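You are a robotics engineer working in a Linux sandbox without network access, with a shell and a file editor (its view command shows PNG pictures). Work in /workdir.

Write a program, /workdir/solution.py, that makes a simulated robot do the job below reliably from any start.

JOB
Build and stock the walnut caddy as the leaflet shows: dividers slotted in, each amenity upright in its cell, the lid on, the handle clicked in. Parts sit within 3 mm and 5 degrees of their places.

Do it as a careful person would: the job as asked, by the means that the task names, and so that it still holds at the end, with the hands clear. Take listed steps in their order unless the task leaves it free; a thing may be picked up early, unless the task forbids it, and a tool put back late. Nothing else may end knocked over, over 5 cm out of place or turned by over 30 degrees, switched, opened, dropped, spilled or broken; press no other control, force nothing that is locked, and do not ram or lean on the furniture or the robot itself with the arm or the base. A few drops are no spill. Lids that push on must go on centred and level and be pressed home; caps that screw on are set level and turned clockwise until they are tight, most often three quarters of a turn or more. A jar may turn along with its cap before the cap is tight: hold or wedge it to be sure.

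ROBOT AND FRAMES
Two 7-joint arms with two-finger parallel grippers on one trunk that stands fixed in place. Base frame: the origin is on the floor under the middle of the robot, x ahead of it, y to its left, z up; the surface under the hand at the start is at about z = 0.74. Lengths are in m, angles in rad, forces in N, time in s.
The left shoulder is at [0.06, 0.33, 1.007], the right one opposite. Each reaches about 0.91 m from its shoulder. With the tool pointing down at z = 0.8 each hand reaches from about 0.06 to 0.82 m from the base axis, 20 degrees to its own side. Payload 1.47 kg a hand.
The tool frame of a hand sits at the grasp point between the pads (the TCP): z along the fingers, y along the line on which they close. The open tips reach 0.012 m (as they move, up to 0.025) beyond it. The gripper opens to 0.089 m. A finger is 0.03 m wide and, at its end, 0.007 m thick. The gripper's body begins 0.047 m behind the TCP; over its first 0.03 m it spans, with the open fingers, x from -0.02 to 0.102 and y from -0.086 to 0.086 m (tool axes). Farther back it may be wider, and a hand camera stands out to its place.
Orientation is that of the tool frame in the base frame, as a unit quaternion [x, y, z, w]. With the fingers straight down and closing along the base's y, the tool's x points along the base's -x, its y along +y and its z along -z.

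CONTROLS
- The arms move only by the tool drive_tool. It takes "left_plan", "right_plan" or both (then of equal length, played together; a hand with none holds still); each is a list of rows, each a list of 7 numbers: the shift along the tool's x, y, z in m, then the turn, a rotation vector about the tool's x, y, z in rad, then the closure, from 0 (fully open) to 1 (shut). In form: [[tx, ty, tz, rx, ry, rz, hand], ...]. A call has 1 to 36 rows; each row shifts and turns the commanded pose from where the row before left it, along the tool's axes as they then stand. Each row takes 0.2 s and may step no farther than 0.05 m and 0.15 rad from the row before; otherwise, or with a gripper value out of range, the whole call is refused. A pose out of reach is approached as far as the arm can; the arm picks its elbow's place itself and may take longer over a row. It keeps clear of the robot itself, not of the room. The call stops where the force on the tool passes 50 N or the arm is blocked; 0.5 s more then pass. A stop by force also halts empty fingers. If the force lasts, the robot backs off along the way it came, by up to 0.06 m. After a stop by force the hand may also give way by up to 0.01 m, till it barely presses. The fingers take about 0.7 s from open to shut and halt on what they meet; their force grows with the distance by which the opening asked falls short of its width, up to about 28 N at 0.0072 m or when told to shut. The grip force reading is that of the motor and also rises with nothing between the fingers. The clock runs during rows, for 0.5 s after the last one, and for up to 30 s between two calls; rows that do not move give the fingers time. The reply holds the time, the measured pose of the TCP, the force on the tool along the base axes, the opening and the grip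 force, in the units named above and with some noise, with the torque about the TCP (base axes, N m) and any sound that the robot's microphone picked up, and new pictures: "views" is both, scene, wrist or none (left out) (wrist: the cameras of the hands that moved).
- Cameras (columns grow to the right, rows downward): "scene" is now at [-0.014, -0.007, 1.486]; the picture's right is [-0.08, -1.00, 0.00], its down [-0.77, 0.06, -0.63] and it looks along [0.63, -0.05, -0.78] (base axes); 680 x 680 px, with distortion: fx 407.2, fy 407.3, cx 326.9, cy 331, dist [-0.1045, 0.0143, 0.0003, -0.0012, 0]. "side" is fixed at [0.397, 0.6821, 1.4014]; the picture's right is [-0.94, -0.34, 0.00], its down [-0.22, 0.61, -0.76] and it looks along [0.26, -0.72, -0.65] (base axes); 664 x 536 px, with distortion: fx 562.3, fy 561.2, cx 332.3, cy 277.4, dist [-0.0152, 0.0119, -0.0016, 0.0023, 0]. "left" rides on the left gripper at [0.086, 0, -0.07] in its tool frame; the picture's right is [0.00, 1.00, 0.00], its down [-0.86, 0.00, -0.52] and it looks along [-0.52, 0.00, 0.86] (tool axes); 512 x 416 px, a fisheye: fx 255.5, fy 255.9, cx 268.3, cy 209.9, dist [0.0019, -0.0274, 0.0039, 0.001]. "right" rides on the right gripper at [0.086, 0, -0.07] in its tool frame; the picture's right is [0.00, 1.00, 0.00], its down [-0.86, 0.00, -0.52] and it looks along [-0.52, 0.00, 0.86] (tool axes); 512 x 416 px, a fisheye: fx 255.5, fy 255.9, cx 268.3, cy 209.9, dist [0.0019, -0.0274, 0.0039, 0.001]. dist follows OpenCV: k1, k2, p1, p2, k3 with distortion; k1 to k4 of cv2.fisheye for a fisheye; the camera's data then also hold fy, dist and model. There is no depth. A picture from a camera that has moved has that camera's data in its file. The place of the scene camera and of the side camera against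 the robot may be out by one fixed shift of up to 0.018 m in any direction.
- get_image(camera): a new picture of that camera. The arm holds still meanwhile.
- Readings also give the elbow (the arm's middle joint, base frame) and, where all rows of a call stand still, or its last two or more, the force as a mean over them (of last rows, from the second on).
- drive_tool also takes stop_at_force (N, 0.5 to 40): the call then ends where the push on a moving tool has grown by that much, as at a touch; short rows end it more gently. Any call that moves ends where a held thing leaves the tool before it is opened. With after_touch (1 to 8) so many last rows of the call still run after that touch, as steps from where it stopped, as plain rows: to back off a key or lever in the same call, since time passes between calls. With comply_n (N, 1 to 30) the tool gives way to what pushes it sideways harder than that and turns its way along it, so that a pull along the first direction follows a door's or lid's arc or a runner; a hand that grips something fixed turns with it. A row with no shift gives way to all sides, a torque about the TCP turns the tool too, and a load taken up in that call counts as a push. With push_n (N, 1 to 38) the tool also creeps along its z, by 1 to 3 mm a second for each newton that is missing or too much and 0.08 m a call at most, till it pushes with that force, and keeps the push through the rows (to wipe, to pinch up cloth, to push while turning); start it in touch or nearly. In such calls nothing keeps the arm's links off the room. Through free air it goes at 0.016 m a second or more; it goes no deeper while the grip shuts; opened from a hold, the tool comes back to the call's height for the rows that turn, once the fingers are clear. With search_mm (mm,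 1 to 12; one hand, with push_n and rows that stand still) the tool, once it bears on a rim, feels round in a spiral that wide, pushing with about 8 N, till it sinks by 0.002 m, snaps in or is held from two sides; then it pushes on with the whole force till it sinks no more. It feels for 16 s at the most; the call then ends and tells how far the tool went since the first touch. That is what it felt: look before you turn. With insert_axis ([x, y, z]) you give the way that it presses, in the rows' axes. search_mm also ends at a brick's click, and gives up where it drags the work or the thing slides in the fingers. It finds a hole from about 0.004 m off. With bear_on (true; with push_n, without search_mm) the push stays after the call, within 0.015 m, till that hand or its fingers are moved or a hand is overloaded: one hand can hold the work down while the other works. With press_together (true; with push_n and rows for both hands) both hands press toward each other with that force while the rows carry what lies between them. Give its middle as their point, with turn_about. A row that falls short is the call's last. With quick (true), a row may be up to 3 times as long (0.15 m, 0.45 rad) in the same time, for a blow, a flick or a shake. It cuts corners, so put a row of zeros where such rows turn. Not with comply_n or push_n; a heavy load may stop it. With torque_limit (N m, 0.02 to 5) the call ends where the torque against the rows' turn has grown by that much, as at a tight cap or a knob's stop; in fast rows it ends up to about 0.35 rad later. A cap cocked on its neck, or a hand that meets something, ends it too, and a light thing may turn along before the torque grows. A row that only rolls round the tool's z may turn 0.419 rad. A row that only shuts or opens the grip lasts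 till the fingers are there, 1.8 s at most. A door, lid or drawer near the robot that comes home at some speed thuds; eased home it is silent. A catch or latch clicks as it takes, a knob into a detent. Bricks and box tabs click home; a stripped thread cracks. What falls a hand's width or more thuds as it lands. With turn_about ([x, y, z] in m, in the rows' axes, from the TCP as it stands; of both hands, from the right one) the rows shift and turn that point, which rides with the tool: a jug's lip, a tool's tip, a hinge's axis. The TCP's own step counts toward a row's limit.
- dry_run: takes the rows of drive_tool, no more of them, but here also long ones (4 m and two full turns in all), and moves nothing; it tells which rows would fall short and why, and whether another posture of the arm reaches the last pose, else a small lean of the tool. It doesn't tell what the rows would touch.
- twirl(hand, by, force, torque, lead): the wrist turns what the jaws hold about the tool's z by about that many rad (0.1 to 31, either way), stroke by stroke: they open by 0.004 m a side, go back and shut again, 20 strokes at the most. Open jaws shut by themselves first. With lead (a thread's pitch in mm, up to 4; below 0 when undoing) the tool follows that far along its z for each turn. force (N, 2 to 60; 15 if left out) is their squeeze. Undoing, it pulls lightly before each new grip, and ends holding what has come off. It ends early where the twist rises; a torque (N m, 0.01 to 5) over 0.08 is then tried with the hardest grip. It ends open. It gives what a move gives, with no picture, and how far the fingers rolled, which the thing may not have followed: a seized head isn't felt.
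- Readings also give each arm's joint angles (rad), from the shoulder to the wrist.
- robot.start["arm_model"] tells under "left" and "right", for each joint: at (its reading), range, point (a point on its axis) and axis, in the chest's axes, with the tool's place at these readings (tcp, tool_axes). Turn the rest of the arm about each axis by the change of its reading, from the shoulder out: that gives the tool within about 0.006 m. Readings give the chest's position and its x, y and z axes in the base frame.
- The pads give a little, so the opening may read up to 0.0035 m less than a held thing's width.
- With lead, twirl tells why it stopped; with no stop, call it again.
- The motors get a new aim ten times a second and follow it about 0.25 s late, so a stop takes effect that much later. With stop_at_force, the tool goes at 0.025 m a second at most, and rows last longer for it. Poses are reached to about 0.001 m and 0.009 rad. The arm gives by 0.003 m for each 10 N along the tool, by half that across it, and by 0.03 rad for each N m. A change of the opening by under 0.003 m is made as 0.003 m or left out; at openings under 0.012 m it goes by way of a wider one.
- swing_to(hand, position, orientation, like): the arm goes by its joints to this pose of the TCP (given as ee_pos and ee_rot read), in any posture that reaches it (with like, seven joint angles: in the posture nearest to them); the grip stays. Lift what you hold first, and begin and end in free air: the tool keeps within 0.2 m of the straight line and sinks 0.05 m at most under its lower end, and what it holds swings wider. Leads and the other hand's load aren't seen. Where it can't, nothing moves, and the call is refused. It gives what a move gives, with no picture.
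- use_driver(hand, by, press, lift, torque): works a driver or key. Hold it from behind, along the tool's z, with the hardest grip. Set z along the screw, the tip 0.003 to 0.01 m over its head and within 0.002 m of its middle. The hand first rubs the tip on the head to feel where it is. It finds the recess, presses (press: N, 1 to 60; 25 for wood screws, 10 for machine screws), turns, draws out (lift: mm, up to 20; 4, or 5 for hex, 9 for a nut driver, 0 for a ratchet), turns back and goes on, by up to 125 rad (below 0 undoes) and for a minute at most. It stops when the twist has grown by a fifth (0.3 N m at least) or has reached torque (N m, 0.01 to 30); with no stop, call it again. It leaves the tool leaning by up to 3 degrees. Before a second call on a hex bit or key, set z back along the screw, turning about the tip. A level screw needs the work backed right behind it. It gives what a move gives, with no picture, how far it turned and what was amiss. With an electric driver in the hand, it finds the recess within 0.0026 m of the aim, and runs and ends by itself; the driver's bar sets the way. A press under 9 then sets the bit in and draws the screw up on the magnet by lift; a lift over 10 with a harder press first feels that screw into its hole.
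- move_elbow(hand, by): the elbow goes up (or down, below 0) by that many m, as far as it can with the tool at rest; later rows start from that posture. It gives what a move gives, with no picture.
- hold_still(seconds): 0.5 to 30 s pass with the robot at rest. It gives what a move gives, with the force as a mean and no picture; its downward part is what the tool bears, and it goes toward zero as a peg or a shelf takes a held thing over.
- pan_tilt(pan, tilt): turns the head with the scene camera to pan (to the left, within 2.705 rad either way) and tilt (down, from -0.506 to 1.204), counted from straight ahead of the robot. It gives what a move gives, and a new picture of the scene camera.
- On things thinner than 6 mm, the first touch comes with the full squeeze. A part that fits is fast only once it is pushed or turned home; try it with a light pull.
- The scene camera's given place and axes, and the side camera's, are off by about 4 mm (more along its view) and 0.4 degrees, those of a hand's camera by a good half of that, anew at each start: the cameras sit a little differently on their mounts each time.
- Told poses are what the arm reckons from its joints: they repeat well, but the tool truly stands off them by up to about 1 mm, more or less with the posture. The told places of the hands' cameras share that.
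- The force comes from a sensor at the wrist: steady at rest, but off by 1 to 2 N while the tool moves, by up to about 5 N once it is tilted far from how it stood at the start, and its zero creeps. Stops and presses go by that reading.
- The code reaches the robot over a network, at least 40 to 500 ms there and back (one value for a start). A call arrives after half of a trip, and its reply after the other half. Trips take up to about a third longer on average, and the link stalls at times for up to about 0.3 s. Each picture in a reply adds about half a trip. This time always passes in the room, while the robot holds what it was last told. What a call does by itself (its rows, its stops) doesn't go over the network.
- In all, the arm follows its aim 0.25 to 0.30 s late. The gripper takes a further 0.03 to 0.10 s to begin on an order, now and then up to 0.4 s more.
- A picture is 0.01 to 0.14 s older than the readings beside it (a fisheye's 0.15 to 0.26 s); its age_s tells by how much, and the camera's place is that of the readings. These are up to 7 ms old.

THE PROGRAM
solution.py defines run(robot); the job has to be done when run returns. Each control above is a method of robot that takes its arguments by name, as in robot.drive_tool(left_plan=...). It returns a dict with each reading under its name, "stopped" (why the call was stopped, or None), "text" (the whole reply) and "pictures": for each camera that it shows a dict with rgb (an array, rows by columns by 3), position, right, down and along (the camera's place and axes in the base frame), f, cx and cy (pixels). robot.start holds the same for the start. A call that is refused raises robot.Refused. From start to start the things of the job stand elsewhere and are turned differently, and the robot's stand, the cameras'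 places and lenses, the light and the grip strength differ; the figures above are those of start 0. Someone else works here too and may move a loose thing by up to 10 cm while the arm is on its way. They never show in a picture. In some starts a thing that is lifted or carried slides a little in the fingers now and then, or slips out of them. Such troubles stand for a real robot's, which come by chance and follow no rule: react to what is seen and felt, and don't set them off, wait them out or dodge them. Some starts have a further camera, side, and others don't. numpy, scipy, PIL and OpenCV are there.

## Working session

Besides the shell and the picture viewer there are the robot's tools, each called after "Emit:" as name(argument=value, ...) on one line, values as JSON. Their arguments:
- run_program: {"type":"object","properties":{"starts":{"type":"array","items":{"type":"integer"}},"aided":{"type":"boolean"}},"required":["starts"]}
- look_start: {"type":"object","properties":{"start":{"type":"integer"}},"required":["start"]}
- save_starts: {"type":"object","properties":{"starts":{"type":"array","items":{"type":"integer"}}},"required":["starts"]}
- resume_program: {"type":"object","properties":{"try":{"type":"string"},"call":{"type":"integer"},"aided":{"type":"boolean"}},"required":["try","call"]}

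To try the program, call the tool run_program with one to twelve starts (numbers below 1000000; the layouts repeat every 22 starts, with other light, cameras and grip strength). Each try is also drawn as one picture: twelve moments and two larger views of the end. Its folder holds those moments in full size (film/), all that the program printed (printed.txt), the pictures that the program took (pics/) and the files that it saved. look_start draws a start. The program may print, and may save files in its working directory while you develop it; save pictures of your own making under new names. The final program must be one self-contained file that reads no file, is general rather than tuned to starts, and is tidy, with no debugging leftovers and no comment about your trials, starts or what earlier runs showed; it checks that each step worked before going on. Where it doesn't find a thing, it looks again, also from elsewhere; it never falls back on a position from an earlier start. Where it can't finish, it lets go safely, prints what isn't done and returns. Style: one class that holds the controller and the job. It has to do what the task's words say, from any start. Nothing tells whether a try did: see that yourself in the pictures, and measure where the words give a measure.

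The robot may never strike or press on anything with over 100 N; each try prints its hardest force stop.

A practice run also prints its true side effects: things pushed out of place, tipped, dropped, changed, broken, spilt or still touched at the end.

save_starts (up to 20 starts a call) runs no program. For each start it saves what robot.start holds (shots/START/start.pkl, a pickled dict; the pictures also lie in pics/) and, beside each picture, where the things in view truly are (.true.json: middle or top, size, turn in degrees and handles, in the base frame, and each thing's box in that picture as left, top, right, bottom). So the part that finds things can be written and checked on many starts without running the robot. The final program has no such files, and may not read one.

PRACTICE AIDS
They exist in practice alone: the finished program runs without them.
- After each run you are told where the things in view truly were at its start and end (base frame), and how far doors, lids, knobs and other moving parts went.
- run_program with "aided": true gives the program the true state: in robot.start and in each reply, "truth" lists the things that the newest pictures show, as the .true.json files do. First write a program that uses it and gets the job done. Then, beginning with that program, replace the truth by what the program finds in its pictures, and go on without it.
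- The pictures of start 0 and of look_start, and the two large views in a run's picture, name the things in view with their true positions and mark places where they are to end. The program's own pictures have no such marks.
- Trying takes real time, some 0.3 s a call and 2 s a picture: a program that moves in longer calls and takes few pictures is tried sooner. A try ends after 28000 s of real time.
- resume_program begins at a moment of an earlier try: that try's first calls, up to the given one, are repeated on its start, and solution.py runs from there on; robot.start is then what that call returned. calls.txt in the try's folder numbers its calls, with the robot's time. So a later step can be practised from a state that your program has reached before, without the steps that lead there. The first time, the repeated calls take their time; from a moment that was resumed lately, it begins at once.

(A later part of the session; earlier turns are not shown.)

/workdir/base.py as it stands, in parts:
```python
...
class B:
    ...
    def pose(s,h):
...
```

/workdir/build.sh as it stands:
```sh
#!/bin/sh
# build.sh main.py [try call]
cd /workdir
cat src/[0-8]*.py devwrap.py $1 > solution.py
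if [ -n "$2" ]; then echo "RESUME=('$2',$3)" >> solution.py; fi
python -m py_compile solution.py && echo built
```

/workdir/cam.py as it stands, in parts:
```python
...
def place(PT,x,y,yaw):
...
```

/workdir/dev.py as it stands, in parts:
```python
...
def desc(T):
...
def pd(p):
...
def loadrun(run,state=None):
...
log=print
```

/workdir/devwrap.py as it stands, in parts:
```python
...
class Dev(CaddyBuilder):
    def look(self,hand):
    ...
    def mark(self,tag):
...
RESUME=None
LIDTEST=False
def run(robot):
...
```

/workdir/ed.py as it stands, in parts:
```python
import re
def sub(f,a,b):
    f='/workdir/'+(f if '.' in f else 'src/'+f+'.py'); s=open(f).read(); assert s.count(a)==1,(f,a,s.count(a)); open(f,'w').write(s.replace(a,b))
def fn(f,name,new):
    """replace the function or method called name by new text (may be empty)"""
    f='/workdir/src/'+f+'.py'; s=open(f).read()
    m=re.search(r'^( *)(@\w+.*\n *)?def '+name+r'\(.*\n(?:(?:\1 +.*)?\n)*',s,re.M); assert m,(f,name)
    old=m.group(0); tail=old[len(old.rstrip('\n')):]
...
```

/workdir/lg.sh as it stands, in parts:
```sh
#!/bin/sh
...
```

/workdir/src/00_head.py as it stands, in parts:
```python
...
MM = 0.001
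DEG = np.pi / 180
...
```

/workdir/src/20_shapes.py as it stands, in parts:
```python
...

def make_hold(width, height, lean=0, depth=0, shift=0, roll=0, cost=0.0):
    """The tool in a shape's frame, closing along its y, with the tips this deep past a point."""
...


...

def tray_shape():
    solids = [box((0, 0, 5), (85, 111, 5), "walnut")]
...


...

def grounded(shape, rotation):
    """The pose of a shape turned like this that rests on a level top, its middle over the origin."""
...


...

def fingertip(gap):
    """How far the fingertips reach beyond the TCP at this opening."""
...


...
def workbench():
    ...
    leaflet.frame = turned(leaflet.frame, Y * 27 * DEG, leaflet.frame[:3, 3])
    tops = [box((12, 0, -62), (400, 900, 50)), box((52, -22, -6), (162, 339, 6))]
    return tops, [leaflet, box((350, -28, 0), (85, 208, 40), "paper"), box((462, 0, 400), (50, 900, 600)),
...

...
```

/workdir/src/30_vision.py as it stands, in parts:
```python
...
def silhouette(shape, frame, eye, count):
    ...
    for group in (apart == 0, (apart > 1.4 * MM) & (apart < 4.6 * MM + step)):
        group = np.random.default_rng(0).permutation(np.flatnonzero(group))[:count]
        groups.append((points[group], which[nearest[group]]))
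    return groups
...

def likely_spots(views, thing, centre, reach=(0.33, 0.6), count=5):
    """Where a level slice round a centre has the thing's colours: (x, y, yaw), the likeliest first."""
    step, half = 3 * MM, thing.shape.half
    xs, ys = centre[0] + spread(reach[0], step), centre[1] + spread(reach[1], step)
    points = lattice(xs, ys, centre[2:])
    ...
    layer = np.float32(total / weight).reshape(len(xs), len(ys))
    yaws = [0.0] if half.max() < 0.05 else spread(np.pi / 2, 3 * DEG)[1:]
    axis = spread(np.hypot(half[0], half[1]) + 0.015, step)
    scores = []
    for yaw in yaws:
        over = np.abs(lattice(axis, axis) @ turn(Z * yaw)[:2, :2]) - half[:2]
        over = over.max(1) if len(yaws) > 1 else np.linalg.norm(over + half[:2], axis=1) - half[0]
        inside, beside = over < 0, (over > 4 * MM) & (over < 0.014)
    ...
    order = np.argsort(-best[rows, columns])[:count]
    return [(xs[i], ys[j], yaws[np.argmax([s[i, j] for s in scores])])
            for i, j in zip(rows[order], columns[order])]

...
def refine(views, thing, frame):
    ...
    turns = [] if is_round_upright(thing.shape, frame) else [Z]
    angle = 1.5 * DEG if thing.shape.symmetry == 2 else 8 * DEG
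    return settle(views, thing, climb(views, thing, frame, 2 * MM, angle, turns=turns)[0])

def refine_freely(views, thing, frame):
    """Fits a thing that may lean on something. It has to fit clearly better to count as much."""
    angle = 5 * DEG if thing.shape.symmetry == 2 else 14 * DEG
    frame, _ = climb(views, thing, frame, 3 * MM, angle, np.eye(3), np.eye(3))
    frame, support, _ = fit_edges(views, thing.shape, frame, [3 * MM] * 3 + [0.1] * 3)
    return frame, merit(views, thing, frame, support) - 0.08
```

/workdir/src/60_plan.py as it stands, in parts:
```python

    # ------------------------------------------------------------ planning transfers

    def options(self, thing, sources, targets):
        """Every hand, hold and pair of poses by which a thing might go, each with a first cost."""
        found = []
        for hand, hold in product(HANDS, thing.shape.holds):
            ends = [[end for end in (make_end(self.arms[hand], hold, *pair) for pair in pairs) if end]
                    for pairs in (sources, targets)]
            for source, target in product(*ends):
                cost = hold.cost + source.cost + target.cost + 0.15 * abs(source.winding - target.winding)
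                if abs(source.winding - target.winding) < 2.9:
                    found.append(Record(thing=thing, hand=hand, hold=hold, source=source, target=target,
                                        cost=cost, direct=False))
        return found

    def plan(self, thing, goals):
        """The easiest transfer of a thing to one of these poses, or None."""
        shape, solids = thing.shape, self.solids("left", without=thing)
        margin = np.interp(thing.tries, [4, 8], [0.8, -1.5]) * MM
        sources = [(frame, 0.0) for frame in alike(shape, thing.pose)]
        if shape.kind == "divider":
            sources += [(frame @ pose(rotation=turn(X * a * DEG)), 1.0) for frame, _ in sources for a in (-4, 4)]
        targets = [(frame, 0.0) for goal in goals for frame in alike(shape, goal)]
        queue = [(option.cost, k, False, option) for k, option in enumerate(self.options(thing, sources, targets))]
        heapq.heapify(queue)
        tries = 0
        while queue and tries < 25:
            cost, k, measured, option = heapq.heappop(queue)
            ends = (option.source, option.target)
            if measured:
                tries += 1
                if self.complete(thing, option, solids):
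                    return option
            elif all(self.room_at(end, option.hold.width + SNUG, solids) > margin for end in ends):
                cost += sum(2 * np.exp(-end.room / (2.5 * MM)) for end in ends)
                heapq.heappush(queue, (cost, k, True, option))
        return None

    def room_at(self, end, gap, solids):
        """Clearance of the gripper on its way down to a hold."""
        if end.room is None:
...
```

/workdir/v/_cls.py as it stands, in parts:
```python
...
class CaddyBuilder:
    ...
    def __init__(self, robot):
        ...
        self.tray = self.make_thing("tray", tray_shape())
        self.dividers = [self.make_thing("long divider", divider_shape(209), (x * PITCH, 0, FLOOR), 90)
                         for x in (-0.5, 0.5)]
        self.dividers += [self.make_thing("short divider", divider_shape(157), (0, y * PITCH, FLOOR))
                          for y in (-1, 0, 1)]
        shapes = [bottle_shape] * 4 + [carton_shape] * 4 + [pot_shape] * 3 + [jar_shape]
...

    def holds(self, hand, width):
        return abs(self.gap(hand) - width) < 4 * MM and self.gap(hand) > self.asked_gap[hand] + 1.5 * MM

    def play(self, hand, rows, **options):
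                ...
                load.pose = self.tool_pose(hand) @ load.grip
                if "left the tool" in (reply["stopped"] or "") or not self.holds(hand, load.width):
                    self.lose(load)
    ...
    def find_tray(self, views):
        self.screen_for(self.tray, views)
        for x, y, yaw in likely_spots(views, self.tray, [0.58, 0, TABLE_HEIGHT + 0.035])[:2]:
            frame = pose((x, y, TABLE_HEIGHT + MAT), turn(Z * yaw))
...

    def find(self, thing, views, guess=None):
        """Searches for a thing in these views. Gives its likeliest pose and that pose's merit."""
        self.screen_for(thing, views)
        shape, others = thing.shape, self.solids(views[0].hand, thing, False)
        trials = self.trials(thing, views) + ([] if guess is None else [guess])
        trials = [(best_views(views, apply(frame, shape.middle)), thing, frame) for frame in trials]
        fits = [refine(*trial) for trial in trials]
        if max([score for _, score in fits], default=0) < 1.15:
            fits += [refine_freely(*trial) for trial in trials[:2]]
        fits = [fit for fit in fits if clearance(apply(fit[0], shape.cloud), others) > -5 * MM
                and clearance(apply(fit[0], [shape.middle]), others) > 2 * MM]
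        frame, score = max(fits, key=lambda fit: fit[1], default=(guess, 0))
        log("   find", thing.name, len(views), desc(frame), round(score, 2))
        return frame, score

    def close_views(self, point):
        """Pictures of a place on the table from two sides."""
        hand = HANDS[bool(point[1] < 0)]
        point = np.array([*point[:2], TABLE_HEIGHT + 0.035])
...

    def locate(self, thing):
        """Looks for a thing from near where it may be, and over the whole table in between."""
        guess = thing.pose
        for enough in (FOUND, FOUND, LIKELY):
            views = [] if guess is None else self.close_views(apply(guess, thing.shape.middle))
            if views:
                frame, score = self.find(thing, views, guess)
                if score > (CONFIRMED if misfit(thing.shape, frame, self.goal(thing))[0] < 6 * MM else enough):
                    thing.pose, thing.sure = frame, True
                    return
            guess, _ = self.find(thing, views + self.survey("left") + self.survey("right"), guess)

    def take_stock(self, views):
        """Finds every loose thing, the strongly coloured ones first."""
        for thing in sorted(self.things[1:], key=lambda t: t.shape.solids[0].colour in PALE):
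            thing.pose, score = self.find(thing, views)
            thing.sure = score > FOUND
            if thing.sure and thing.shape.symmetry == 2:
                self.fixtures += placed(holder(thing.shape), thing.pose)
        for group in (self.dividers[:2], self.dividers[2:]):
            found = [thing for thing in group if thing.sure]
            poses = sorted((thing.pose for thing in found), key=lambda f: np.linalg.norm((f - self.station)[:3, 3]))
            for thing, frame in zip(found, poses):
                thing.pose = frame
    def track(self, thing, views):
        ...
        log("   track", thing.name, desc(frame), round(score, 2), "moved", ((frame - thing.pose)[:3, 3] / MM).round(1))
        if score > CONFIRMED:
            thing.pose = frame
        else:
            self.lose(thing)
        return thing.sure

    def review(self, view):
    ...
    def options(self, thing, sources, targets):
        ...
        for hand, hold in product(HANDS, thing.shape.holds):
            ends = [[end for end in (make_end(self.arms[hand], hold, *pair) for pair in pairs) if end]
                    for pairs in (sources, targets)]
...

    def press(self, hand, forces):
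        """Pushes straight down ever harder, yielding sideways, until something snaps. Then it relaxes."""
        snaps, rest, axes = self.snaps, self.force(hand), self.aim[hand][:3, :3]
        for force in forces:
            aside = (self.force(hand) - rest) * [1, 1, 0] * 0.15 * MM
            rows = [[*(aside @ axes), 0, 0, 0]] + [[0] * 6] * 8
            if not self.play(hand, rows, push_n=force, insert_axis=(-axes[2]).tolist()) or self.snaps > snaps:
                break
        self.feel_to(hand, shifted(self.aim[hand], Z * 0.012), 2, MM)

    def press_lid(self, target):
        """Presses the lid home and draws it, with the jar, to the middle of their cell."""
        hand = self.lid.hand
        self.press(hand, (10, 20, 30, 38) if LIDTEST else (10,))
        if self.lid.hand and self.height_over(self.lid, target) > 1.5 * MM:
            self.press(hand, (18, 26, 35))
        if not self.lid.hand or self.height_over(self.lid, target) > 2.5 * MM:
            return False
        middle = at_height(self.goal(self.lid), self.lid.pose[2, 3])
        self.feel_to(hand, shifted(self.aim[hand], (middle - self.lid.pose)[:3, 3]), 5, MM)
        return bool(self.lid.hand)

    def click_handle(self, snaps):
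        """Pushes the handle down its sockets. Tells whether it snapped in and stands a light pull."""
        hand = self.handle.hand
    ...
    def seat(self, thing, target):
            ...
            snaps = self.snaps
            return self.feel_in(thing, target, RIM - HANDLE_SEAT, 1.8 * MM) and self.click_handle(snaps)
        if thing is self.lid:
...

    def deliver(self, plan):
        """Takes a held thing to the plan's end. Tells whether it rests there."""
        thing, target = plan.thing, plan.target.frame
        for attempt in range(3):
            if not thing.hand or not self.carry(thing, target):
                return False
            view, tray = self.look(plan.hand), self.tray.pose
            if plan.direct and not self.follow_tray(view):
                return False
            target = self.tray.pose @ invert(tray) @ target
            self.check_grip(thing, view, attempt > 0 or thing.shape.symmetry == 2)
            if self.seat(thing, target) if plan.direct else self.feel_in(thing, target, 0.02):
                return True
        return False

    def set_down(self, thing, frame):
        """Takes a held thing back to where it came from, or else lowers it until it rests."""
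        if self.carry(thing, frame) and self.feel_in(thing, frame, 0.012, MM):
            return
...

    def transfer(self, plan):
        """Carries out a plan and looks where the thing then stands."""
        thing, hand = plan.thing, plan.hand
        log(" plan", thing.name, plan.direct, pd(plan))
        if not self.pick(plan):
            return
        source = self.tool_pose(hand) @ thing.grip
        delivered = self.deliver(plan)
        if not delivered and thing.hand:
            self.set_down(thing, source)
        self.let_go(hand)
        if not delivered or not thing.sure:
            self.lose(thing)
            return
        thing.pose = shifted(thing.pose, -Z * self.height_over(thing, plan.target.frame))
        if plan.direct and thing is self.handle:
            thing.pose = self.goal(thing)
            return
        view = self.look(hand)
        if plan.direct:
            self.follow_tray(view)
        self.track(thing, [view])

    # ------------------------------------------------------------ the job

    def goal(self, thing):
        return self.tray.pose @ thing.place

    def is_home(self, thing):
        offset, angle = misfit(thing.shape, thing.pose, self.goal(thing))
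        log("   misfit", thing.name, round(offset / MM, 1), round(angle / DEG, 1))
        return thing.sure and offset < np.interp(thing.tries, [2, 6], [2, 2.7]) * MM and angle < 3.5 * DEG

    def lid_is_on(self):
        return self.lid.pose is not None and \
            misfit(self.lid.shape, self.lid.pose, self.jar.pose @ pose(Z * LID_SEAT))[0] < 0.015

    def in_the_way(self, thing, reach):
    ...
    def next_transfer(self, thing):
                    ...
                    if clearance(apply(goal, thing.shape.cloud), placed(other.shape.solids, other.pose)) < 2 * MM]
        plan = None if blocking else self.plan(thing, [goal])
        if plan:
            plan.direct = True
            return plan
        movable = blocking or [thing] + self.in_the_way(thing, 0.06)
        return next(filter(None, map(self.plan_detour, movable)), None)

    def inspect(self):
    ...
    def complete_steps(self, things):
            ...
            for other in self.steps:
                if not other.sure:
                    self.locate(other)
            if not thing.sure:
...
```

```bash
cd /workdir && cp -r src src_v5 && cat > e1.py <<'EOF'
from ed import *
# ---- math
fn('10_math','hover','''
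def backed(goal, height):
    """A tool pose drawn back from a hold: upward, but along the pads where these are tilted."""
    return shifted(goal, unit(Z - goal[2, 1] * goal[:3, 1]) * height)


def hover(arm, goal):
    """A pose over this one from which the camera has a good view, as far as the arm reaches."""
    poses = [backed(goal, height) for height in (0.06, 0.05, 0.04, 0.03)]
    return next((p for p in poses if overreach(arm, p) < -0.01), poses[-1])
''')
fn('10_math','make_end','''
def make_end(arm, shape, hold, frame, cost):
    """One end of a transfer with what it costs the arm, or None where the arm can't be there."""
    goal = frame @ hold.tool
    slant, roll = np.arccos(np.clip(-goal[2, 2], -1, 1)), abs(goal[2, 1]) * (0.2 if is_long(shape) else 1)
    if slant > 58 * DEG or roll > (0.55 if shape.kind == "carton" else 0.2):
        return None
    spare, wound = -overreach(arm, backed(goal, 0.03)), winding(arm, goal)
    if spare < 5 * MM or abs(wound - np.pi) > np.pi - 0.3:
        return None
    cost += (0.8 * slant + 0.8 * slant ** 2 + 3 * roll + 0.03 * wound
             + max(0.0, 1 - spare / 0.03) + max(0.0, abs(wound - np.pi) - 2.5))
    return Record(frame=frame, tool=goal, cost=cost, winding=wound, room=None)
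''')
# ---- shapes
s=open('src/20_shapes.py').read()
a=s.index('def make_hold'); b=s.index('def tray_shape')
s=s[:a]+'''def make_hold(width, height, lean=0, depth=0, shift=0, roll=0, cost=0.0, rough=False):
    """The tool in a shape's frame, closing along its y, with the tips this deep past a point.

    In a rough hold the tips feel for the ground, and the thing may turn between them.
    """
    point = np.array([shift, 0, height]) * MM
    frame = turned(tool(point, 0, lean * DEG), X * roll * DEG, point)
    frame = shifted(frame, frame[:3, 2] * (depth * MM - fingertip(width * MM)))
    return Record(width=width * MM, tool=frame, cost=cost, rough=rough)


def top_holds(width, height):
    return [make_hold(width, height, lean) for lean in (0, 10, -10, 20, -20, 30, -30)]


def side_holds(width, high, middle, low):
    """Holds for a thing that lies or is upside down: to stand it up, to move it or to lay it down."""
    holds = [make_hold(width, 11, lean, cost=0.5) for lean in (160, 180, 200)]
    for height, leans in ((high, (35, 45, 55, 70)), (middle, (90, 110, 130)), (low, (110, 125, 135, 145))):
        for lean, side in product(leans, (-1, 1)):
            slant = abs(90 - lean) * DEG
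            depth = min(11, (13.5 - 15 * np.sin(slant)) / np.cos(slant))
            holds.append(make_hold(width, height, side * lean, depth, cost=0.5))
    return holds


def squeeze_holds(shape, frame):
    """Holds straight from above on a divider that has fallen over, as deep as its lower edge or nearly."""
    roll = np.arctan2(frame[2, 1], frame[2, 2])
    sine, cosine = abs(np.sin(roll)), abs(np.cos(roll))
    holds = []
    for lean, shift, side in product((0, 12, -12, 25, -25), spread(0.75, 0.25) * shape.half[0] / MM, (-1, 1)):
        bottom = (15 * cosine + 2 * sine - 15 * np.sin(abs(lean) * DEG)) / np.cos(lean * DEG)
        for short in (-5, 1, 2.5, 2.5 + 12 * cosine ** 2):
            holds.append(make_hold(30 * sine + 4 * cosine, 15, lean, bottom - short, shift, side * roll / DEG,
                                   cost=abs(shift) / 80 + abs(lean) / 25 + short / 5, rough=True))
    return holds


def relay_holds(width, height, shift, depths):
    """Holds on a long thing that lies flat, which leave its middle free for the other hand."""
    return [make_hold(width, height, 0, depth, along * shift, roll, cost=-depth / 5, rough=True)
            for depth in depths for along in (-1, 1) for roll in (-90, 90)]


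def make_marks(points, normals, level):
    """Points that show detail on one half of a shape only, and the contrast that tells them from plain."""
    return Record(points=points * MM, normals=np.broadcast_to(normals, points.shape), level=level)


def print_marks(height):
    points = lattice(spread(11, 1), spread(11, 1), [height])
    return make_marks(points[np.hypot(points[:, 0], points[:, 1]) < 11], Z, 0.0095)


def make_shape(kind, solids, edges, holds=(), symmetry=24, tilts=(0,), marks=None, relays=(), core=None):
    """tilts: at which it may come to rest; core: the point that a search goes by."""
    cloud = np.vstack([surface(solid, 5 * MM) for solid in solids])
    low, high = cloud.min(0), cloud.max(0)
    middle = (high + low) / 2
    return Record(kind=kind, solids=solids, edges=np.vstack(edges), cloud=cloud, holds=holds, symmetry=symmetry,
                  tilts=tilts, marks=marks, relays=relays, half=(high - low) / 2, middle=middle,
                  core=middle if core is None else core)


def bottle_shape(colour):
    solids = [drum(17, 0, 11, colour), drum(17, 11, 47, "label"), drum(17, 47, 63, colour),
              drum(14, 63, 70, colour), drum(10.7, 70, 92, colour)]
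    edges = [ring(16, 0), ring(17, 11), ring(17, 47), ring(10.3, 92)]
    return make_shape("bottle", solids, edges, top_holds(21.4, 77) + side_holds(34, 46, 33, 14), 24, (0, 90, 180))


def carton_shape(colour):
    return make_shape("carton", [box((0, 0, 33), (18, 18, 33), colour)], block_edges(18, 18, 66),
                      top_holds(36, 55) + side_holds(36, 42, 33, 22), 4, (0, 90, 180), print_marks(66))


def pot_shape(colour):
    solids = [drum(17.7, 0, 34, colour), drum(19, 34, 46, colour)]
    return make_shape("pot", solids, [ring(17.2, 0), ring(18.7, 46)],
                      top_holds(38, 35) + side_holds(38, 27, 32, 17), 24, (0, 90, 180), print_marks(46))


def jar_shape(colour):
    mouth = make_marks(np.vstack([ring(radius, 44)[:, :3] / MM for radius in (14, 15)]), Z, 0.015)
    return make_shape("jar", [drum(19, 0, 44, colour)], [ring(18.7, 0), ring(18.8, 44), ring(16, 44)],
                      top_holds(38, 34) + side_holds(38, 24, 22, 18), 24, (0, 90, 180), mouth)


def lid_shape():
    solids = [drum(15, 0, 5, "wood"), drum(18.5, 5, 12, "wood"), drum(6.8, 12, 27, "wood")]
    holds = [make_hold(15, 14 + 15 * np.sin(abs(lean) * DEG), lean) for lean in (0, 10, -10, 20, -20)]
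    holds += [make_hold(37, 8.5, side * lean, 4, cost=1.0) for lean in (75, 90, 105, 130, 155) for side in (-1, 1)]
    return make_shape("lid", solids, [ring(18.3, 5), ring(18.3, 12), ring(6.6, 27)], holds, 24, (0, 55, 128, 180))


def divider_shape(length, slots, slot_height):
    solids = [box((0, 0, 15), (length / 2, 2, 15), "wood")]
    holds = [make_hold(4, 13, lean, shift=shift, cost=abs(shift) / 30)
             for lean in (0, 15, -15, 28, -28, 38, -38) for shift in (0, 26, -26)]
    points = lattice(np.add.outer(slots, spread(4, 1)).ravel(), (-2, 2), slot_height + spread(3, 1))
    return make_shape("divider", solids, block_edges(length / 2, 2, 30), holds, 2, (0, 45, 90, 135),
                      make_marks(points, unit(points * Y), 0.02), relay_holds(30, 15, 50, (8, 1, -0.5)))


def handle_shape():
    solids = []
    for side in (-1, 1):
        bends = [(side * (98.5 + 20 * np.cos(a)), 0, 116 + 20 * np.sin(a))
                 for a in np.linspace(0, np.pi / 2, 4)]
        points = [(side * 118.5, 0, 0), *bends, (side * 50, 0, 136)]
        solids += [rod(a, b, 3.5, "brass") for a, b in zip(points, points[1:])]
    solids.append(rod((-50, 0, 136), (50, 0, 136), 9, "walnut"))
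    ends = [line((x, -3, 145), (x, 3, 145)) for x in (-50, 50)]
    holds = [make_hold(18, 136, lean, 16, roll=roll)
             for lean in (0, 15, -15) for roll in (0, 12, -12, 22, -22, 32, -32)]
    return make_shape("handle", solids, ends, holds, 2, (0, 30, -30, 55, -55, 75, -75, 88, -88),
                      relays=relay_holds(18, 136, 44, (14, 7, 5)), core=Z * 0.136)


'''+s[b:]
a=s.index('def grounded'); b=s.index('def fingertip')
s=s[:a]+'''def is_long(shape):
    return shape.symmetry == 2


def tilt_of(frame):
    return np.arccos(np.clip(frame[2, 2], -1, 1))


def upended(shape, frame):
    return frame @ turned(np.eye(4), X * np.pi, shape.middle)


def resting(shape, tilt, yaw, slope=0.0):
    """The pose of a shape that rests on a level top with its core over the origin. Long ones tilt sideways."""
    rotation = turn(Z * yaw) @ turn(Y * slope) @ turn((X if is_long(shape) else Y) * tilt)
    return pose(-(rotation @ shape.core) * [1, 1, 0] - Z * (shape.cloud @ rotation[2]).min(), rotation)


def resting_poses(shape, tilt, yaw):
    """The ways in which a shape can rest at a tilt in degrees that look different."""
    if is_long(shape):
        return [resting(shape, tilt * DEG, yaw, slope * DEG) for slope in (0, -10, 10)]
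    if tilt % 180:
        yaws = np.arange(0, 180 if shape.marks else 360, 22.5)
    else:
        yaws = np.arange(0, 90, 18) if shape.kind == "carton" else [0]
    return [resting(shape, tilt * DEG, yaw * DEG) for yaw in yaws]


'''+s[b:]
s=s.replace('box((52, -22, -6), (162, 339, 6))','box((52, -22, -30), (162, 339, 30))')
open('src/20_shapes.py','w').write(s)
# ---- vision
sub('30_vision','''def likely_spots(views, thing, centre, reach=(0.33, 0.6), count=5):
    """Where a level slice round a centre has the thing's colours: (x, y, yaw), the likeliest first."""
    step, half = 3 * MM, thing.shape.half
''','''def likely_spots(views, thing, half, centre, reach=(0.33, 0.6), count=5):
    """Where a level slice round a centre has a patch of the thing's colours: (x, y, yaw), the likeliest first."""
    step = 3 * MM
''')
sub('30_vision','half.max() < 0.05','half[0] < 0.05')
sub('30_vision','''    angle = 1.5 * DEG if thing.shape.symmetry == 2 else 8 * DEG''','''    angle = 1.5 * DEG if is_long(thing.shape) else 8 * DEG''')
fn('30_vision','refine_freely','''
def refine_freely(views, thing, frame):
    """Fits a thing that may lean on something. It has to fit clearly better to count as much."""
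    half = thing.shape.half
    angles = np.minimum(0.25, 9 * MM / np.sqrt(half @ half - half ** 2))
    frame, _ = climb(views, thing, frame, 3 * MM, 1.0, np.eye(3), frame[:3, :3].T * angles[:, None])
    frame, support, _ = fit_edges(views, thing.shape, frame, [3 * MM] * 3 + [0.1] * 3)
    return frame, merit(views, thing, frame, support) - 0.08


def contrast(views, shape, frame):
    """How clearly a shape's marks show at a pose: over 1 if they are there, None if they are out of sight."""
    points, found = apply(frame, shape.marks.points), []
    for view in views:
        rays, pixels = view.frame[:3, 3] - points, project(view, points)
        facing = (unit(rays) @ frame[:3, :3] * shape.marks.normals).sum(1) > 0.55
        seen = facing & unblocked(view, points, pixels) & (np.linalg.norm(rays, axis=1) < 0.25)
        if seen.sum() > 0.9 * facing.sum():
            logs = np.log(view.image.mean(2) + 4)
            detail = np.abs(cv2.GaussianBlur(logs, (0, 0), 1.0) - cv2.GaussianBlur(logs, (0, 0), 2.5))
            found.append(np.median(lookup(detail, pixels[seen])))
    return np.median(found) / shape.marks.level if found else None


def right_way_up(views, shape, frame):
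    """This pose or the upended one, as the marks tell; None if they are out of sight in both."""
    own, other = (contrast(views, shape, trial) for trial in (frame, upended(shape, frame)))
    log("   marks", own, other)
    if own is None and other is None:
        return None
    return upended(shape, frame) if (other or 1) > 1.12 * (own or 1) else frame
''')
EOF
python e1.py && cat > t.py <<'EOF'
from dev import *
EOF
grep -n "\.height\b\|lying_poses\|grounded\|symmetry" src/*.py | cut -c1-150
```

```text
src/20_shapes.py:116:def make_shape(kind, solids, edges, holds=(), symmetry=24, tilts=(0,), marks=None, relays=(), core=None):
src/20_shapes.py:121:    return Record(kind=kind, solids=solids, edges=np.vstack(edges), cloud=cloud, holds=holds, symmetry=symmetry,
src/20_shapes.py:192:    """The poses that a shape's symmetry makes the same as this one."""
src/20_shapes.py:193:    if shape.symmetry > 4:
src/20_shapes.py:196:    return [frame @ pose(rotation=turn(Z * 2 * np.pi * k / shape.symmetry)) for k in range(shape.symmetry)]
src/20_shapes.py:202:    if shape.symmetry > 4:
src/20_shapes.py:208:    return shape.symmetry == 2
src/30_vision.py:321:    return shape.symmetry > 4 and abs(frame[2, 2]) > 0.99
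src/55_look.py:107:        reach, found = 0.01 if shape.symmetry == 2 else 0.02, []
src/55_look.py:159:            if thing.sure and thing.shape.symmetry == 2:
src/55_look.py:183:            if thing.sure and not thing.done and not thing.hand and thing.shape.symmetry > 2 \
src/60_plan.py:73:        lying = [[shifted(frame, spot) for frame in lying_poses(thing.shape, np.arange(90, 271, 30))]
src/65_carry.py:169:            self.check_grip(thing, view, attempt > 0 or thing.shape.symmetry == 2)
```

```bash
cd /workdir && cat > e1.py <<'EOF'
from ed import *
sub('10_math','(0.55 if shape.kind == "carton" else 0.2)','(0.55 if shape.kind == "carton" else 0.3)')
sub('20_shapes','''def fingertip(gap):''','''def section(shape, tilt):
    """At what height a level slice best shows a shape that rests at this tilt, and half the size of the cut."""
    if not is_long(shape):
        return 0.002 if shape.kind == "lid" else 0.016, shape.half[:2]
    frame = resting(shape, tilt * DEG, 0)
    near = shape.cloud[np.linalg.norm((shape.cloud - shape.core)[:, 1:], axis=1) < 0.016]
    return apply(frame, shape.core)[2], np.abs(apply(frame, near)[:, :2]).max(0)


def fingertip(gap):''')
sub('30_vision','lattice(axis, axis) @ turn(Z * yaw)[:2, :2]) - half[:2]','lattice(axis, axis) @ turn(Z * yaw)[:2, :2]) - half')
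sub('30_vision','over + half[:2]','over + half')
sub('30_vision','np.hypot(half[0], half[1])','np.hypot(*half)')
sub('30_vision','centre, reach=(0.33, 0.6), count=5):','centre):')
sub('30_vision','spread(reach[0], step), centre[1] + spread(reach[1], step)','spread(0.33, step), centre[1] + spread(0.6, step)')
sub('30_vision','[:count]\n    return [(xs','[:5]\n    return [(xs')
sub('55_look','likely_spots(views, self.tray, [0.58','likely_spots(views, self.tray, self.tray.shape.half[:2], [0.58')
sub('50_class','''divider_shape(209), (x * PITCH, 0, FLOOR), 90)
                         for x in (-0.5, 0.5)]
        self.dividers += [self.make_thing("short divider", divider_shape(157), (0, y * PITCH, FLOOR))
                          for y in (-1, 0, 1)]''','''long, (x * PITCH, 0, FLOOR), 90) for x in (-0.5, 0.5)]
        self.dividers += [self.make_thing("short divider", short, (0, y * PITCH, FLOOR)) for y in (-1, 0, 1)]''')
sub('50_class','''        self.dividers = [''','''        long, short = divider_shape(209, (-52, 0, 52), 24), divider_shape(157, (-26, 26), 6)
        self.dividers = [''')
fn('55_look','levels','''
    def levels(self, thing, x, y, floor):
        """Heights near this floor of what a loose thing may rest on near here."""
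        mat = self.tops[1]
        beyond = (np.abs(apply(invert(mat.frame), [x, y, 0])) - mat.half)[:2].max()
        found = [self.station[2, 3]] * bool(beyond < 0.03) + [self.station[2, 3] - MAT] * bool(beyond > -0.03)
        for solid in self.solids("left", thing, False)[len(self.tops):]:
            top = solid.frame[2, 3] + np.abs(solid.frame[2, :3]) @ solid.half
            if distance(np.array([[x, y, top]]), solid)[0] < thing.shape.half.max() \\
                    and all(abs(top - level) > 6 * MM for level in found):
                found.append(top)
        return [level for level in found if abs(level - self.station[2, 3] - floor) < 0.022]
''')
fn('55_look','trials','''
    def trials(self, thing, views, floors, tilts):
        """Rough poses of a thing at these tilts and near these floors, the likeliest first."""
        shape, found = thing.shape, []
        reach = 0.012 if is_long(shape) else 0.02
        for floor, group in product(floors, [[tilt] for tilt in tilts] if is_long(shape) else [tilts]):
            height, half = section(shape, group[0])
            centre = self.station[:3, 3] + [0.03, 0, floor + height]
            for x, y, yaw in likely_spots(views, thing, half, centre):
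                near = best_views(views, np.array([x, y, centre[2]]))
                offsets = lattice(x + spread(reach, reach / 3), y + spread(reach, reach / 3),
                                  self.levels(thing, x, y, floor))
                for frame in [f for tilt in group for f in resting_poses(shape, tilt, yaw) if len(offsets)]:
                    scores = agreement(near, thing, shifted(frame, offsets.mean(0)), offsets - offsets.mean(0), 60)
                    found.append((scores.max(), shifted(frame, offsets[scores.argmax()])))
        found.sort(key=lambda trial: -trial[0])
        return [frame for score, frame in found[:5] if score > 0.7 * found[0][0] > 0]

    def is_possible(self, thing, frame):
        """Whether a thing could be here, given the other things."""
        shape, others = thing.shape, self.solids("left", thing, False)
        return misfit(shape, frame, self.goal(thing))[0] < 0.012 or (
            clearance(apply(frame, shape.cloud), others) > -4.5 * MM
            and clearance(apply(frame, [shape.core]), others) > MM)
''')
fn('55_look','find','''
    def find(self, thing, views, guess=None):
        """Searches for a thing, first as it mostly rests. Gives its likeliest pose and that pose's merit."""
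        self.screen_for(thing, views)
        shape, best = thing.shape, (guess, 0)
        usual = shape.tilts[:1 if is_long(shape) else 2]
        for floors, tilts in (((0,), usual), ((0, 0.03, 0.065), shape.tilts)):
            trials = self.trials(thing, views, floors, tilts) + ([] if guess is None else [guess])
            trials = [(best_views(views, apply(frame, shape.core)), thing, frame) for frame in trials]
            fits = [refine(*trial) for trial in trials]
            if max([score for _, score in fits], default=0) < 1.15:
                fits += [refine_freely(*trial) for trial in trials[:2 * len(floors)]]
            best = max([best] + [fit for fit in fits if self.is_possible(thing, fit[0])], key=lambda fit: fit[1])
            log("   find", thing.name, len(views), desc(best[0]), round(best[1], 2))
            if best[1] > 1.05:
                break
        return best
''')
fn('55_look','close_views','''
    def close_views(self, thing, frame):
        """Pictures of a pose from three sides, other ones at each try."""
        point = at_height(frame @ pose(thing.shape.core), TABLE_HEIGHT + 0.035)[:3, 3]
        hand = HANDS[bool(point[1] < 0)]
        outward, side = azimuth(self.arms[hand], point), side_of(self.arms[hand])
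        return [view for yaws in ([0.4, 0.7], [1.3, 1.1, 0.9], [2.4, 2.1, 1.8, 5.3, 5.6])
                for view in self.look_at(hand, point, outward + side * (np.array(yaws) + thing.tries % 3 * 0.2))]

    def orient(self, thing, views):
        """Tells a thing's top from its bottom by its marks, with a look at them if these views lack it."""
        shape = thing.shape
        frame = right_way_up(views, shape, thing.pose)
        normals = [trial[:3, :3] @ shape.marks.normals[0] for trial in (thing.pose, upended(shape, thing.pose))]
        for normal, hand in product(sorted(normals, key=lambda n: 0.3 * n[0] - n[2]), HANDS):
            if frame is None and normal[2] > -0.5:
                point = apply(thing.pose, shape.middle) + normal * (0 if is_long(shape) else shape.half[2])
                lean = np.clip(np.arccos(min(1.0, normal[2])), 0.2, 0.95) - 0.4
                views = self.look_at(hand, point, heading(-normal) + np.array([0, 0.4, -0.4]), lean)
                self.screen_for(thing, views)
                frame = right_way_up(views, shape, thing.pose)
        if frame is not None:
            thing.pose = frame
''')
fn('55_look','locate','''
    def locate(self, thing):
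        """Looks for a thing from near where it may be, and over the whole table in between."""
        guess = thing.pose
        for enough in (FOUND, FOUND, LIKELY):
            views = [] if guess is None else self.close_views(thing, guess)
            if views:
                frame, score = self.find(thing, views, guess)
                if score > (CONFIRMED if misfit(thing.shape, frame, self.goal(thing))[0] < 6 * MM else enough):
                    sunk = min(0.0, clearance(apply(frame, thing.shape.cloud), self.tops))
                    thing.pose, thing.sure = shifted(frame, -Z * sunk), True
                    if thing.shape.marks:
                        self.orient(thing, views)
                    for view in views:
                        self.review(view)
                    return
            guess, _ = self.find(thing, views + self.survey("left") + self.survey("right"), guess)
        thing.tries += 1
''')
sub('55_look','''            thing.sure = score > FOUND
            if thing.sure and thing.shape.symmetry == 2:
                self.fixtures += placed(holder(thing.shape), thing.pose)
''','''            thing.sure = score > FOUND
            if thing.sure and is_long(thing.shape):
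                self.fixtures += placed(holder(thing.shape), thing.pose)
        for thing in self.steps:
            if thing.sure and thing.shape.marks and tilt_of(thing.pose) > 20 * DEG:
                self.lose(thing)
''')
sub('55_look','''        if score > CONFIRMED:
            thing.pose = frame
        else:
            self.lose(thing)
        return thing.sure
''','''        if score < CONFIRMED:
            self.lose(thing)
            return False
        marked = thing.shape.marks and not is_long(thing.shape)
        seen = right_way_up(views, thing.shape, frame) if marked else None
        thing.pose = frame if seen is None else seen
        return True
''')
sub('55_look','not thing.hand and thing.shape.symmetry > 2','not thing.hand and not is_long(thing.shape)')

open('src/60_plan.py','w').write('''
    # ------------------------------------------------------------ planning transfers

    def options(self, thing, hands, holds, sources, targets):
        """Every hand, hold and pair of poses by which a thing might go, each with a first cost."""
        found = []
        for hand, hold in product(hands, holds):
            starts = [make_end(self.arms[hand], thing.shape, hold, *pair) for pair in sources]
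            ends = [make_end(self.arms[hand], thing.shape, hold, *pair) for pair in targets if any(starts)]
            for source, target in product(filter(None, starts), filter(None, ends)):
                cost = hold.cost + source.cost + target.cost + 0.15 * abs(source.winding - target.winding)
                if abs(source.winding - target.winding) < 2.9:
                    found.append(Record(thing=thing, hand=hand, hold=hold, source=source, target=target, cost=cost))
        return found

    def plan(self, thing, goals, purpose, holds=None, hands=HANDS):
        """The easiest transfer of a thing to one of these poses, or None.

        Its purpose is "home", "aside" or "relay", the last to hand the thing to the other hand.
        """
        shape, solids = thing.shape, self.solids(hands[0], without=thing)
        margin = np.interp(thing.tries, [4, 8], [0.8, -1.5]) * MM
        sources = [(frame, 0.0) for frame in alike(shape, thing.pose)]
        if shape.kind == "divider" and not holds:
            sources += [(frame @ pose(rotation=turn(X * a * DEG)), 1.0) for frame, _ in sources for a in (-4, 4)]
        targets = [(frame, 0.0) for goal in goals for frame in alike(shape, goal)]
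        options = self.options(thing, hands, holds or shape.holds, sources, targets)
        queue = [(option.cost, k, False, option) for k, option in enumerate(options)]
        heapq.heapify(queue)
        tries = 0
        while queue and tries < 25:
            cost, k, measured, option = heapq.heappop(queue)
            ends = (option.source, option.target)
            if measured:
                tries += 1
                if self.complete(thing, option, solids):
                    option.purpose = purpose
                    return option
            elif all(self.room_at(end, option.hold.width + SNUG, solids) > margin for end in ends):
                cost += sum(2 * np.exp(-end.room / (2.5 * MM)) for end in ends)
                heapq.heappush(queue, (cost, k, True, option))
        return None

    def room_at(self, end, gap, solids):
        """Clearance of the gripper on its way down to a hold."""
        if end.room is None:
            end.room = self.room([backed(end.tool, h) for h in (0, 0.02, 0.045)], gap, solids)
        return end.room

    def complete(self, thing, option, solids):
        """Adds the whole path and the opening to an option. Tells whether the arm can follow it."""
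        arm, width = self.arms[option.hand], option.hold.width
        start, end = option.source.tool, option.target.tool
        way = self.route(start, end, width, solids, apply(invert(option.hold.tool), thing.shape.cloud))
        if way is None:
            return False
        descent = [backed(start, h) for h in (0, 0.02, 0.045)]
        option.gap = next((width + extra for extra in (0.022, 0.014)
                           if self.room(descent, width + extra, solids) > min(5 * MM, option.source.room)),
                          width + SNUG)
        option.path = [hover(arm, start), *way, hover(arm, end)]
        return self.entry(option.hand, option.path, option.gap) is not None

    def free_poses(self, thing, tilt):
        """Poses at this tilt at clear places in front of the mat, those that suit both arms first."""
        shape, solids = thing.shape, self.solids("left", without=thing)[1:]
        yaws = (90,) if is_long(shape) else range(90, 271, 30) if tilt % 180 else (0, 30, 60)[:12 // shape.symmetry]
        frames = [resting(shape, tilt * DEG, yaw * DEG) for yaw in yaws or (0,)]
        spots = lattice(np.arange(0.32, 0.44, 0.03), spread(0.3, 0.05), [self.station[2, 3] - MAT])
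        rooms = np.array([clearance(apply(frames[0], shape.cloud[::5]) + spot, solids, enough=0.08) for spot in spots])
        order = np.argsort(np.abs(spots[:, 1]) + np.abs(spots[:, 0] - 0.38) - 6 * rooms)
        return [shifted(frame, spots[k]) for k in order[:3] for frame in frames if rooms[k] > 0.03]

    def plan_detour(self, thing):
        """A transfer to a clear place from where the thing is easier to take: as nearly upright as can be."""
        tilts, holds = thing.shape.tilts, None
        if thing.shape.kind == "divider":
            tilts = [np.clip(tilt_of(thing.pose) / DEG, 0, 155)]
            holds = squeeze_holds(thing.shape, thing.pose)
        return next(filter(None, (self.plan(thing, self.free_poses(thing, tilt), "aside", holds) for tilt in tilts)),
                    None)

    def plan_relay(self, thing):
        """A transfer of a long thing that lies flat to where the other hand can take it by its top."""
        for hand in sorted(HANDS, key=lambda h: np.linalg.norm(thing.pose[:3, 3] - shoulder(self.arms[h]))):
            side = side_of(self.arms[hand])
            meeting = pose((0.45, 0, 0.96), turn(X * side * 45 * DEG)) @ pose(-thing.shape.core)
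            plan = self.plan(thing, [meeting], "relay", thing.shape.relays, [hand])
            if plan:
                return plan
        return None
''')

fn('65_carry','pick','''
    def grasp(self, plan, goal):
        """Takes the open fingers to a hold and shuts them. Tells whether they have the thing."""
        thing, hand, hold = plan.thing, plan.hand, plan.hold
        if self.feel_to(hand, backed(goal, 0.03), 6):
            self.feel_to(hand, backed(goal, -4 * MM * hold.rough), 3 if hold.rough else 6, (3 if hold.rough else 5) * MM)
        if np.linalg.norm((self.tool_pose(hand) - goal)[:3, 3]) < 6 * MM:
            self.set_gap(hand, hold.width - CARTON_SQUEEZE if thing.shape.kind == "carton" else 0)
            log("   grip", self.gap(hand), self.reading[hand + "_finger_force"], self.force(hand), (self.tool_pose(hand) - goal)[:3, 3] / MM)
            squeezed = hold.rough and plan.purpose == "aside"
            if self.holds(hand) and (squeezed or abs(self.gap(hand) - hold.width) < 5 * MM):
                miss = (invert(self.tool_pose(hand)) @ goal)[:3, 3]
                thing.hand, thing.width = hand, max(hold.width, self.gap(hand))
                thing.grip = shifted(invert(hold.tool), miss * [1, 0, 1])
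                return True
            self.set_gap(hand, plan.gap)
        self.drive(hand, [plan.path[0]], step=0.015)
        return False

    def pick(self, plan):
        """Takes hold of a thing after a last look at it. Tells whether the hand has it."""
        thing, before = plan.thing, plan.thing.pose
        if not self.enter(plan.hand, plan.path, plan.gap):
            return False
        view = self.look(plan.hand)
        if not self.track(thing, [view]) or not self.review(view):
            return False
        goal = thing.pose @ invert(before) @ plan.source.tool
        if np.linalg.norm((goal - plan.source.tool)[:3, 3]) > 5 * MM:
            return False
        if not self.grasp(plan, goal):
            self.lose(thing)
        return thing.sure

    def hand_over(self, relay):
        """Holds a thing up for the other hand to take. Gives that hand's plan, or None if it hasn't got it."""
        thing, giver, before = relay.thing, relay.hand, relay.target.frame
        plan = self.carry(thing, before) and self.plan(thing, [self.goal(thing)], "home", hands=[other_hand(giver)])
        if not plan or not self.enter(plan.hand, plan.path, plan.gap):
            return None
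        log(" relay", pd(plan))
        before, thing.grip = thing.pose, self.sight_load(thing, [self.look(plan.hand)])
        thing.pose = self.tool_pose(giver) @ thing.grip
        if not self.grasp(plan, thing.pose @ invert(before) @ plan.source.tool):
            return None
        self.set_gap(giver, relay.gap)
        self.drive(giver, [backed(self.aim[giver], 0.08)], step=0.015)
        self.park(giver)
        return plan
''')
fn('65_carry','press','''
    def press(self, hand, forces):
        """Pushes straight down ever harder, yielding sideways, until something snaps. Then it relaxes."""
        snaps, rest, axes = self.snaps, self.force(hand), self.aim[hand][:3, :3]
        for force in forces:
            aside = (self.force(hand) - rest) * [1, 1, 0] * 0.15 * MM
            rows = [[*(aside @ axes), 0, 0, 0]] + [[0] * 6] * 8
            if not self.play(hand, rows, push_n=force, insert_axis=(-axes[2]).tolist()) or self.snaps > snaps:
                break
        self.feel_to(hand, shifted(self.aim[hand], Z * 0.012), 2, MM)
''')
fn('65_carry','press_lid','''
    def press_lid(self, target):
        """Presses the lid home and draws it, with the jar, to the middle of their cell."""
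        hand = self.lid.hand
        for force in (5, 12, 22, 35):
            self.feel_to(hand, shifted(self.aim[hand], -Z * 0.012), force, MM)
            if not self.lid.hand or self.height_over(self.lid, target) < 1.5 * MM:
                break
        if not self.lid.hand or self.height_over(self.lid, target) > 2.5 * MM:
            return False
        middle = at_height(self.goal(self.lid), self.lid.pose[2, 3])
        self.feel_to(hand, shifted(self.tool_pose(hand), (middle - self.lid.pose)[:3, 3]), 5, MM)
        return bool(self.lid.hand)
''')
fn('65_carry','click_handle','''
    def click_handle(self, target, snaps):
        """Pushes the handle down its sockets. Tells whether it is home and stands a light pull."""
        hand = self.handle.hand
        if self.snaps == snaps:
            self.press(hand, (10, 18, 26, 32, 38, 38))
        fast = not self.feel_to(hand, shifted(self.aim[hand], Z * 5 * MM), 3, MM) and self.handle.hand
        log("   click", self.snaps - snaps, fast, self.height_over(self.handle, target))
        return bool(fast) and (self.snaps > snaps or self.height_over(self.handle, target) < 2 * MM)
''')
sub('65_carry','self.click_handle(snaps)','self.click_handle(target, snaps)')
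fn('65_carry','deliver','''
    def deliver(self, plan):
        """Takes a held thing to the plan's end. Tells whether it rests there."""
        thing, target = plan.thing, plan.target.frame
        for attempt in range(3):
            if not thing.hand or not self.carry(thing, target):
                return False
            if plan.hold.rough:
                return self.feel_in(thing, target, 0.03)
            view, tray = self.look(plan.hand), self.tray.pose
            if plan.purpose == "home" and not self.follow_tray(view):
                return False
            target = self.tray.pose @ invert(tray) @ target
            self.check_grip(thing, view, attempt > 0 or is_long(thing.shape))
            if self.seat(thing, target) if plan.purpose == "home" else self.feel_in(thing, target, 0.02):
                return True
        return False
''')
fn('65_carry','transfer','''
    def transfer(self, plan):
        """Carries out a plan and looks where the thing then stands."""
        thing = plan.thing
        log(" plan", thing.name, plan.purpose, pd(plan))
        if not self.pick(plan):
            return
        refuge = self.tool_pose(plan.hand) @ thing.grip
        if plan.purpose == "relay" and (onward := self.hand_over(plan)):
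            plan, refuge = onward, next(iter(self.free_poses(thing, 0)), refuge)
        delivered = plan.purpose != "relay" and self.deliver(plan)
        if not delivered and thing.hand:
            self.set_down(thing, refuge)
        self.let_go(plan.hand)
        if not delivered or not thing.sure or plan.hold.rough:
            self.lose(thing)
            return
        thing.pose = shifted(thing.pose, -Z * self.height_over(thing, plan.target.frame))
        if plan.purpose == "home" and thing is self.handle:
            thing.pose = self.goal(thing)
            return
        view = self.look(plan.hand)
        if plan.purpose == "home":
            self.follow_tray(view)
        self.track(thing, [view])
''')
sub('50_class','''    def holds(self, hand, width):
        return abs(self.gap(hand) - width) < 4 * MM and self.gap(hand) > self.asked_gap[hand] + 1.5 * MM
''','''    def holds(self, hand):
        return self.gap(hand) > self.asked_gap[hand] + 1.5 * MM
''')
sub('50_class','self.holds(hand, load.width)','self.holds(hand)')
fn('70_job','is_home','''
    def is_home(self, thing):
        """Whether a thing is at its place. Heights are felt, so the pictures' count for little."""
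        goal = self.goal(thing)
        frame = shifted(thing.pose, Z * 0.6 * (goal - thing.pose)[2, 3]) if tilt_of(thing.pose) < 1 else thing.pose
        offset, angle = misfit(thing.shape, frame, goal)
        log("   misfit", thing.name, round(offset / MM, 1), round(angle / DEG, 1))
        return thing.sure and offset < np.interp(thing.tries, [2, 6], [2, 2.7]) * MM and angle < 3.5 * DEG
''')
sub('70_job','''        plan = None if blocking else self.plan(thing, [goal])
        if plan:
            plan.direct = True
            return plan
        movable = blocking or [thing] + self.in_the_way(thing, 0.06)
        return next(filter(None, map(self.plan_detour, movable)), None)
''','''        plan = None if blocking else self.plan(thing, [goal], "home")
        if not plan and not blocking and thing.shape.relays:
            plan = self.plan_relay(thing)
        movable = blocking or [thing] + self.in_the_way(thing, 0.06)
        return plan or next(filter(None, map(self.plan_detour, movable)), None)
''')
sub('70_job','''                if not other.sure:
''','''                if not other.sure and (other is thing or other.tries < 2):
''')
EOF
python e1.py && sed -i 's/^LIDTEST=False$//' devwrap.py && cat > m4.py <<'EOF'
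def main(j):
    if not RESUME:
        views=j.get_bearings()
        log('tray',desc(j.tray.pose),j.mount)
        j.take_stock(views)
        j.mark('stock')
    j.build()
    for h in HANDS: j.park(h)
    print('done',[t.tries for t in j.steps])
EOF
./build.sh m4.py; ./lg.sh 019_start36 | head -12;  cat > t.py <<'EOF'
from dev import *
j=loadrun('019_start36'); print(j.station[:3,3])
t=[t for t in j.steps if not t.done][0]; t.tries=0; print(t.name,desc(t.pose))
p=j.next_transfer(t); print(pd(p),p.purpose)
e=j.entry(p.hand,p.path,p.gap); print(e.way[0])
for s in j.solids(p.hand):
    r=j.room([e.way[0]],OPEN,[s])
    if r<0.03: print(r,s.frame[:3,3],s.half)
print(j.aim[p.hand][:3,3])
for q in e.postures:
    joints=np.linspace(j.joints(p.hand)[0],q,25); F=forward(j.arms[p.hand],joints)[0]
    print(link_room(j.arms[p.hand],joints).min(),[round(j.room([f],OPEN,j.solids(p.hand))*1000) for f in F])
EOF
python t.py
```

```text
built
== mark stock call 54 t112 cpu 37
   misfit long divider 150.1 0.1
 plan long divider True l (sl0 w1.9 r13.1)>(sl0 w1.9 r12.7) c0.4 g22
   track long divider [0.7304 0.1354 0.7519] tilt 0.1 yaw 90.0 1.16 moved [ 0.3 -0.1  0. ]
   grip 0.0039 26.2 [ 0.2 -0.3  1.1]
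   load right 2 shift [ 0.4 -0.2  0.9] turn [0.3 0.4 0.2] [0.98 1.01]
   tipping 0 0.03
   slot 0 1 [ 0.4 -0.8 -0.8]
   track long divider [0.5819 0.1549 0.7615] tilt 0.3 yaw 90.0 1.08 moved [-0.1  0.4  0. ]
   misfit long divider 0.8 0.3
== mark long divider call 78 t204 cpu 38
   misfit long divider 135.2 0.1
[0.6075 0.1549 0.7515]
mouth rinse [0.7445 -0.2314 0.7578] tilt 92.0 az -91 yaw 90.0
r (sl57 w1.3 r3.3)>(sl35 w0.6 r5.9) c3.8 g14 home
[[ 0.0122  0.9997  0.0188  0.5994]
 [ 0.5449 -0.0224  0.8382 -0.3031]
 [ 0.8384 -0.     -0.545   1.03  ]
 [ 0.      0.      0.      1.    ]]
0.014109057664386577 [ 0.6068 -0.6451  1.1515] [0.9  0.05 0.6 ]
[0.4154 0.0768 1.03  ]
0.631468118593783 [30, 30, 30, 30, 30, 30, 30, 30, 30, 30, 30, 30, 30, 30, 30, 30, 30, 30, 30, 30, 30, 30, 30, 30, 14]
0.631468118593783 [30, 30, 30, 30, 30, 30, 30, 30, 30, 30, 30, 30, 30, 30, 30, 30, 30, 30, 30, 30, 30, 30, 30, 30, 14]
0.631468118593783 [30, 30, 30, 30, 30, 30, 30, 30, 30, 30, 30, 30, 30, 30, 30, 30, 30, 30, 30, 30, 30, 30, 30, 30, 14]
0.631468118593783 [30, 30, 30, 30, 30, 30, 30, 30, 30, 30, 30, 30, 30, 30, 30, 30, 30, 30, 30, 30, 30, 30, 30, 30, 14]
0.47384126290759 [30, 30, 30, 30, 30, 30, 30, 30, 30, 30, 30, 30, 30, 30, 30, 30, 30, 30, 30, 30, 30, 30, 30, 30, 14]
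```

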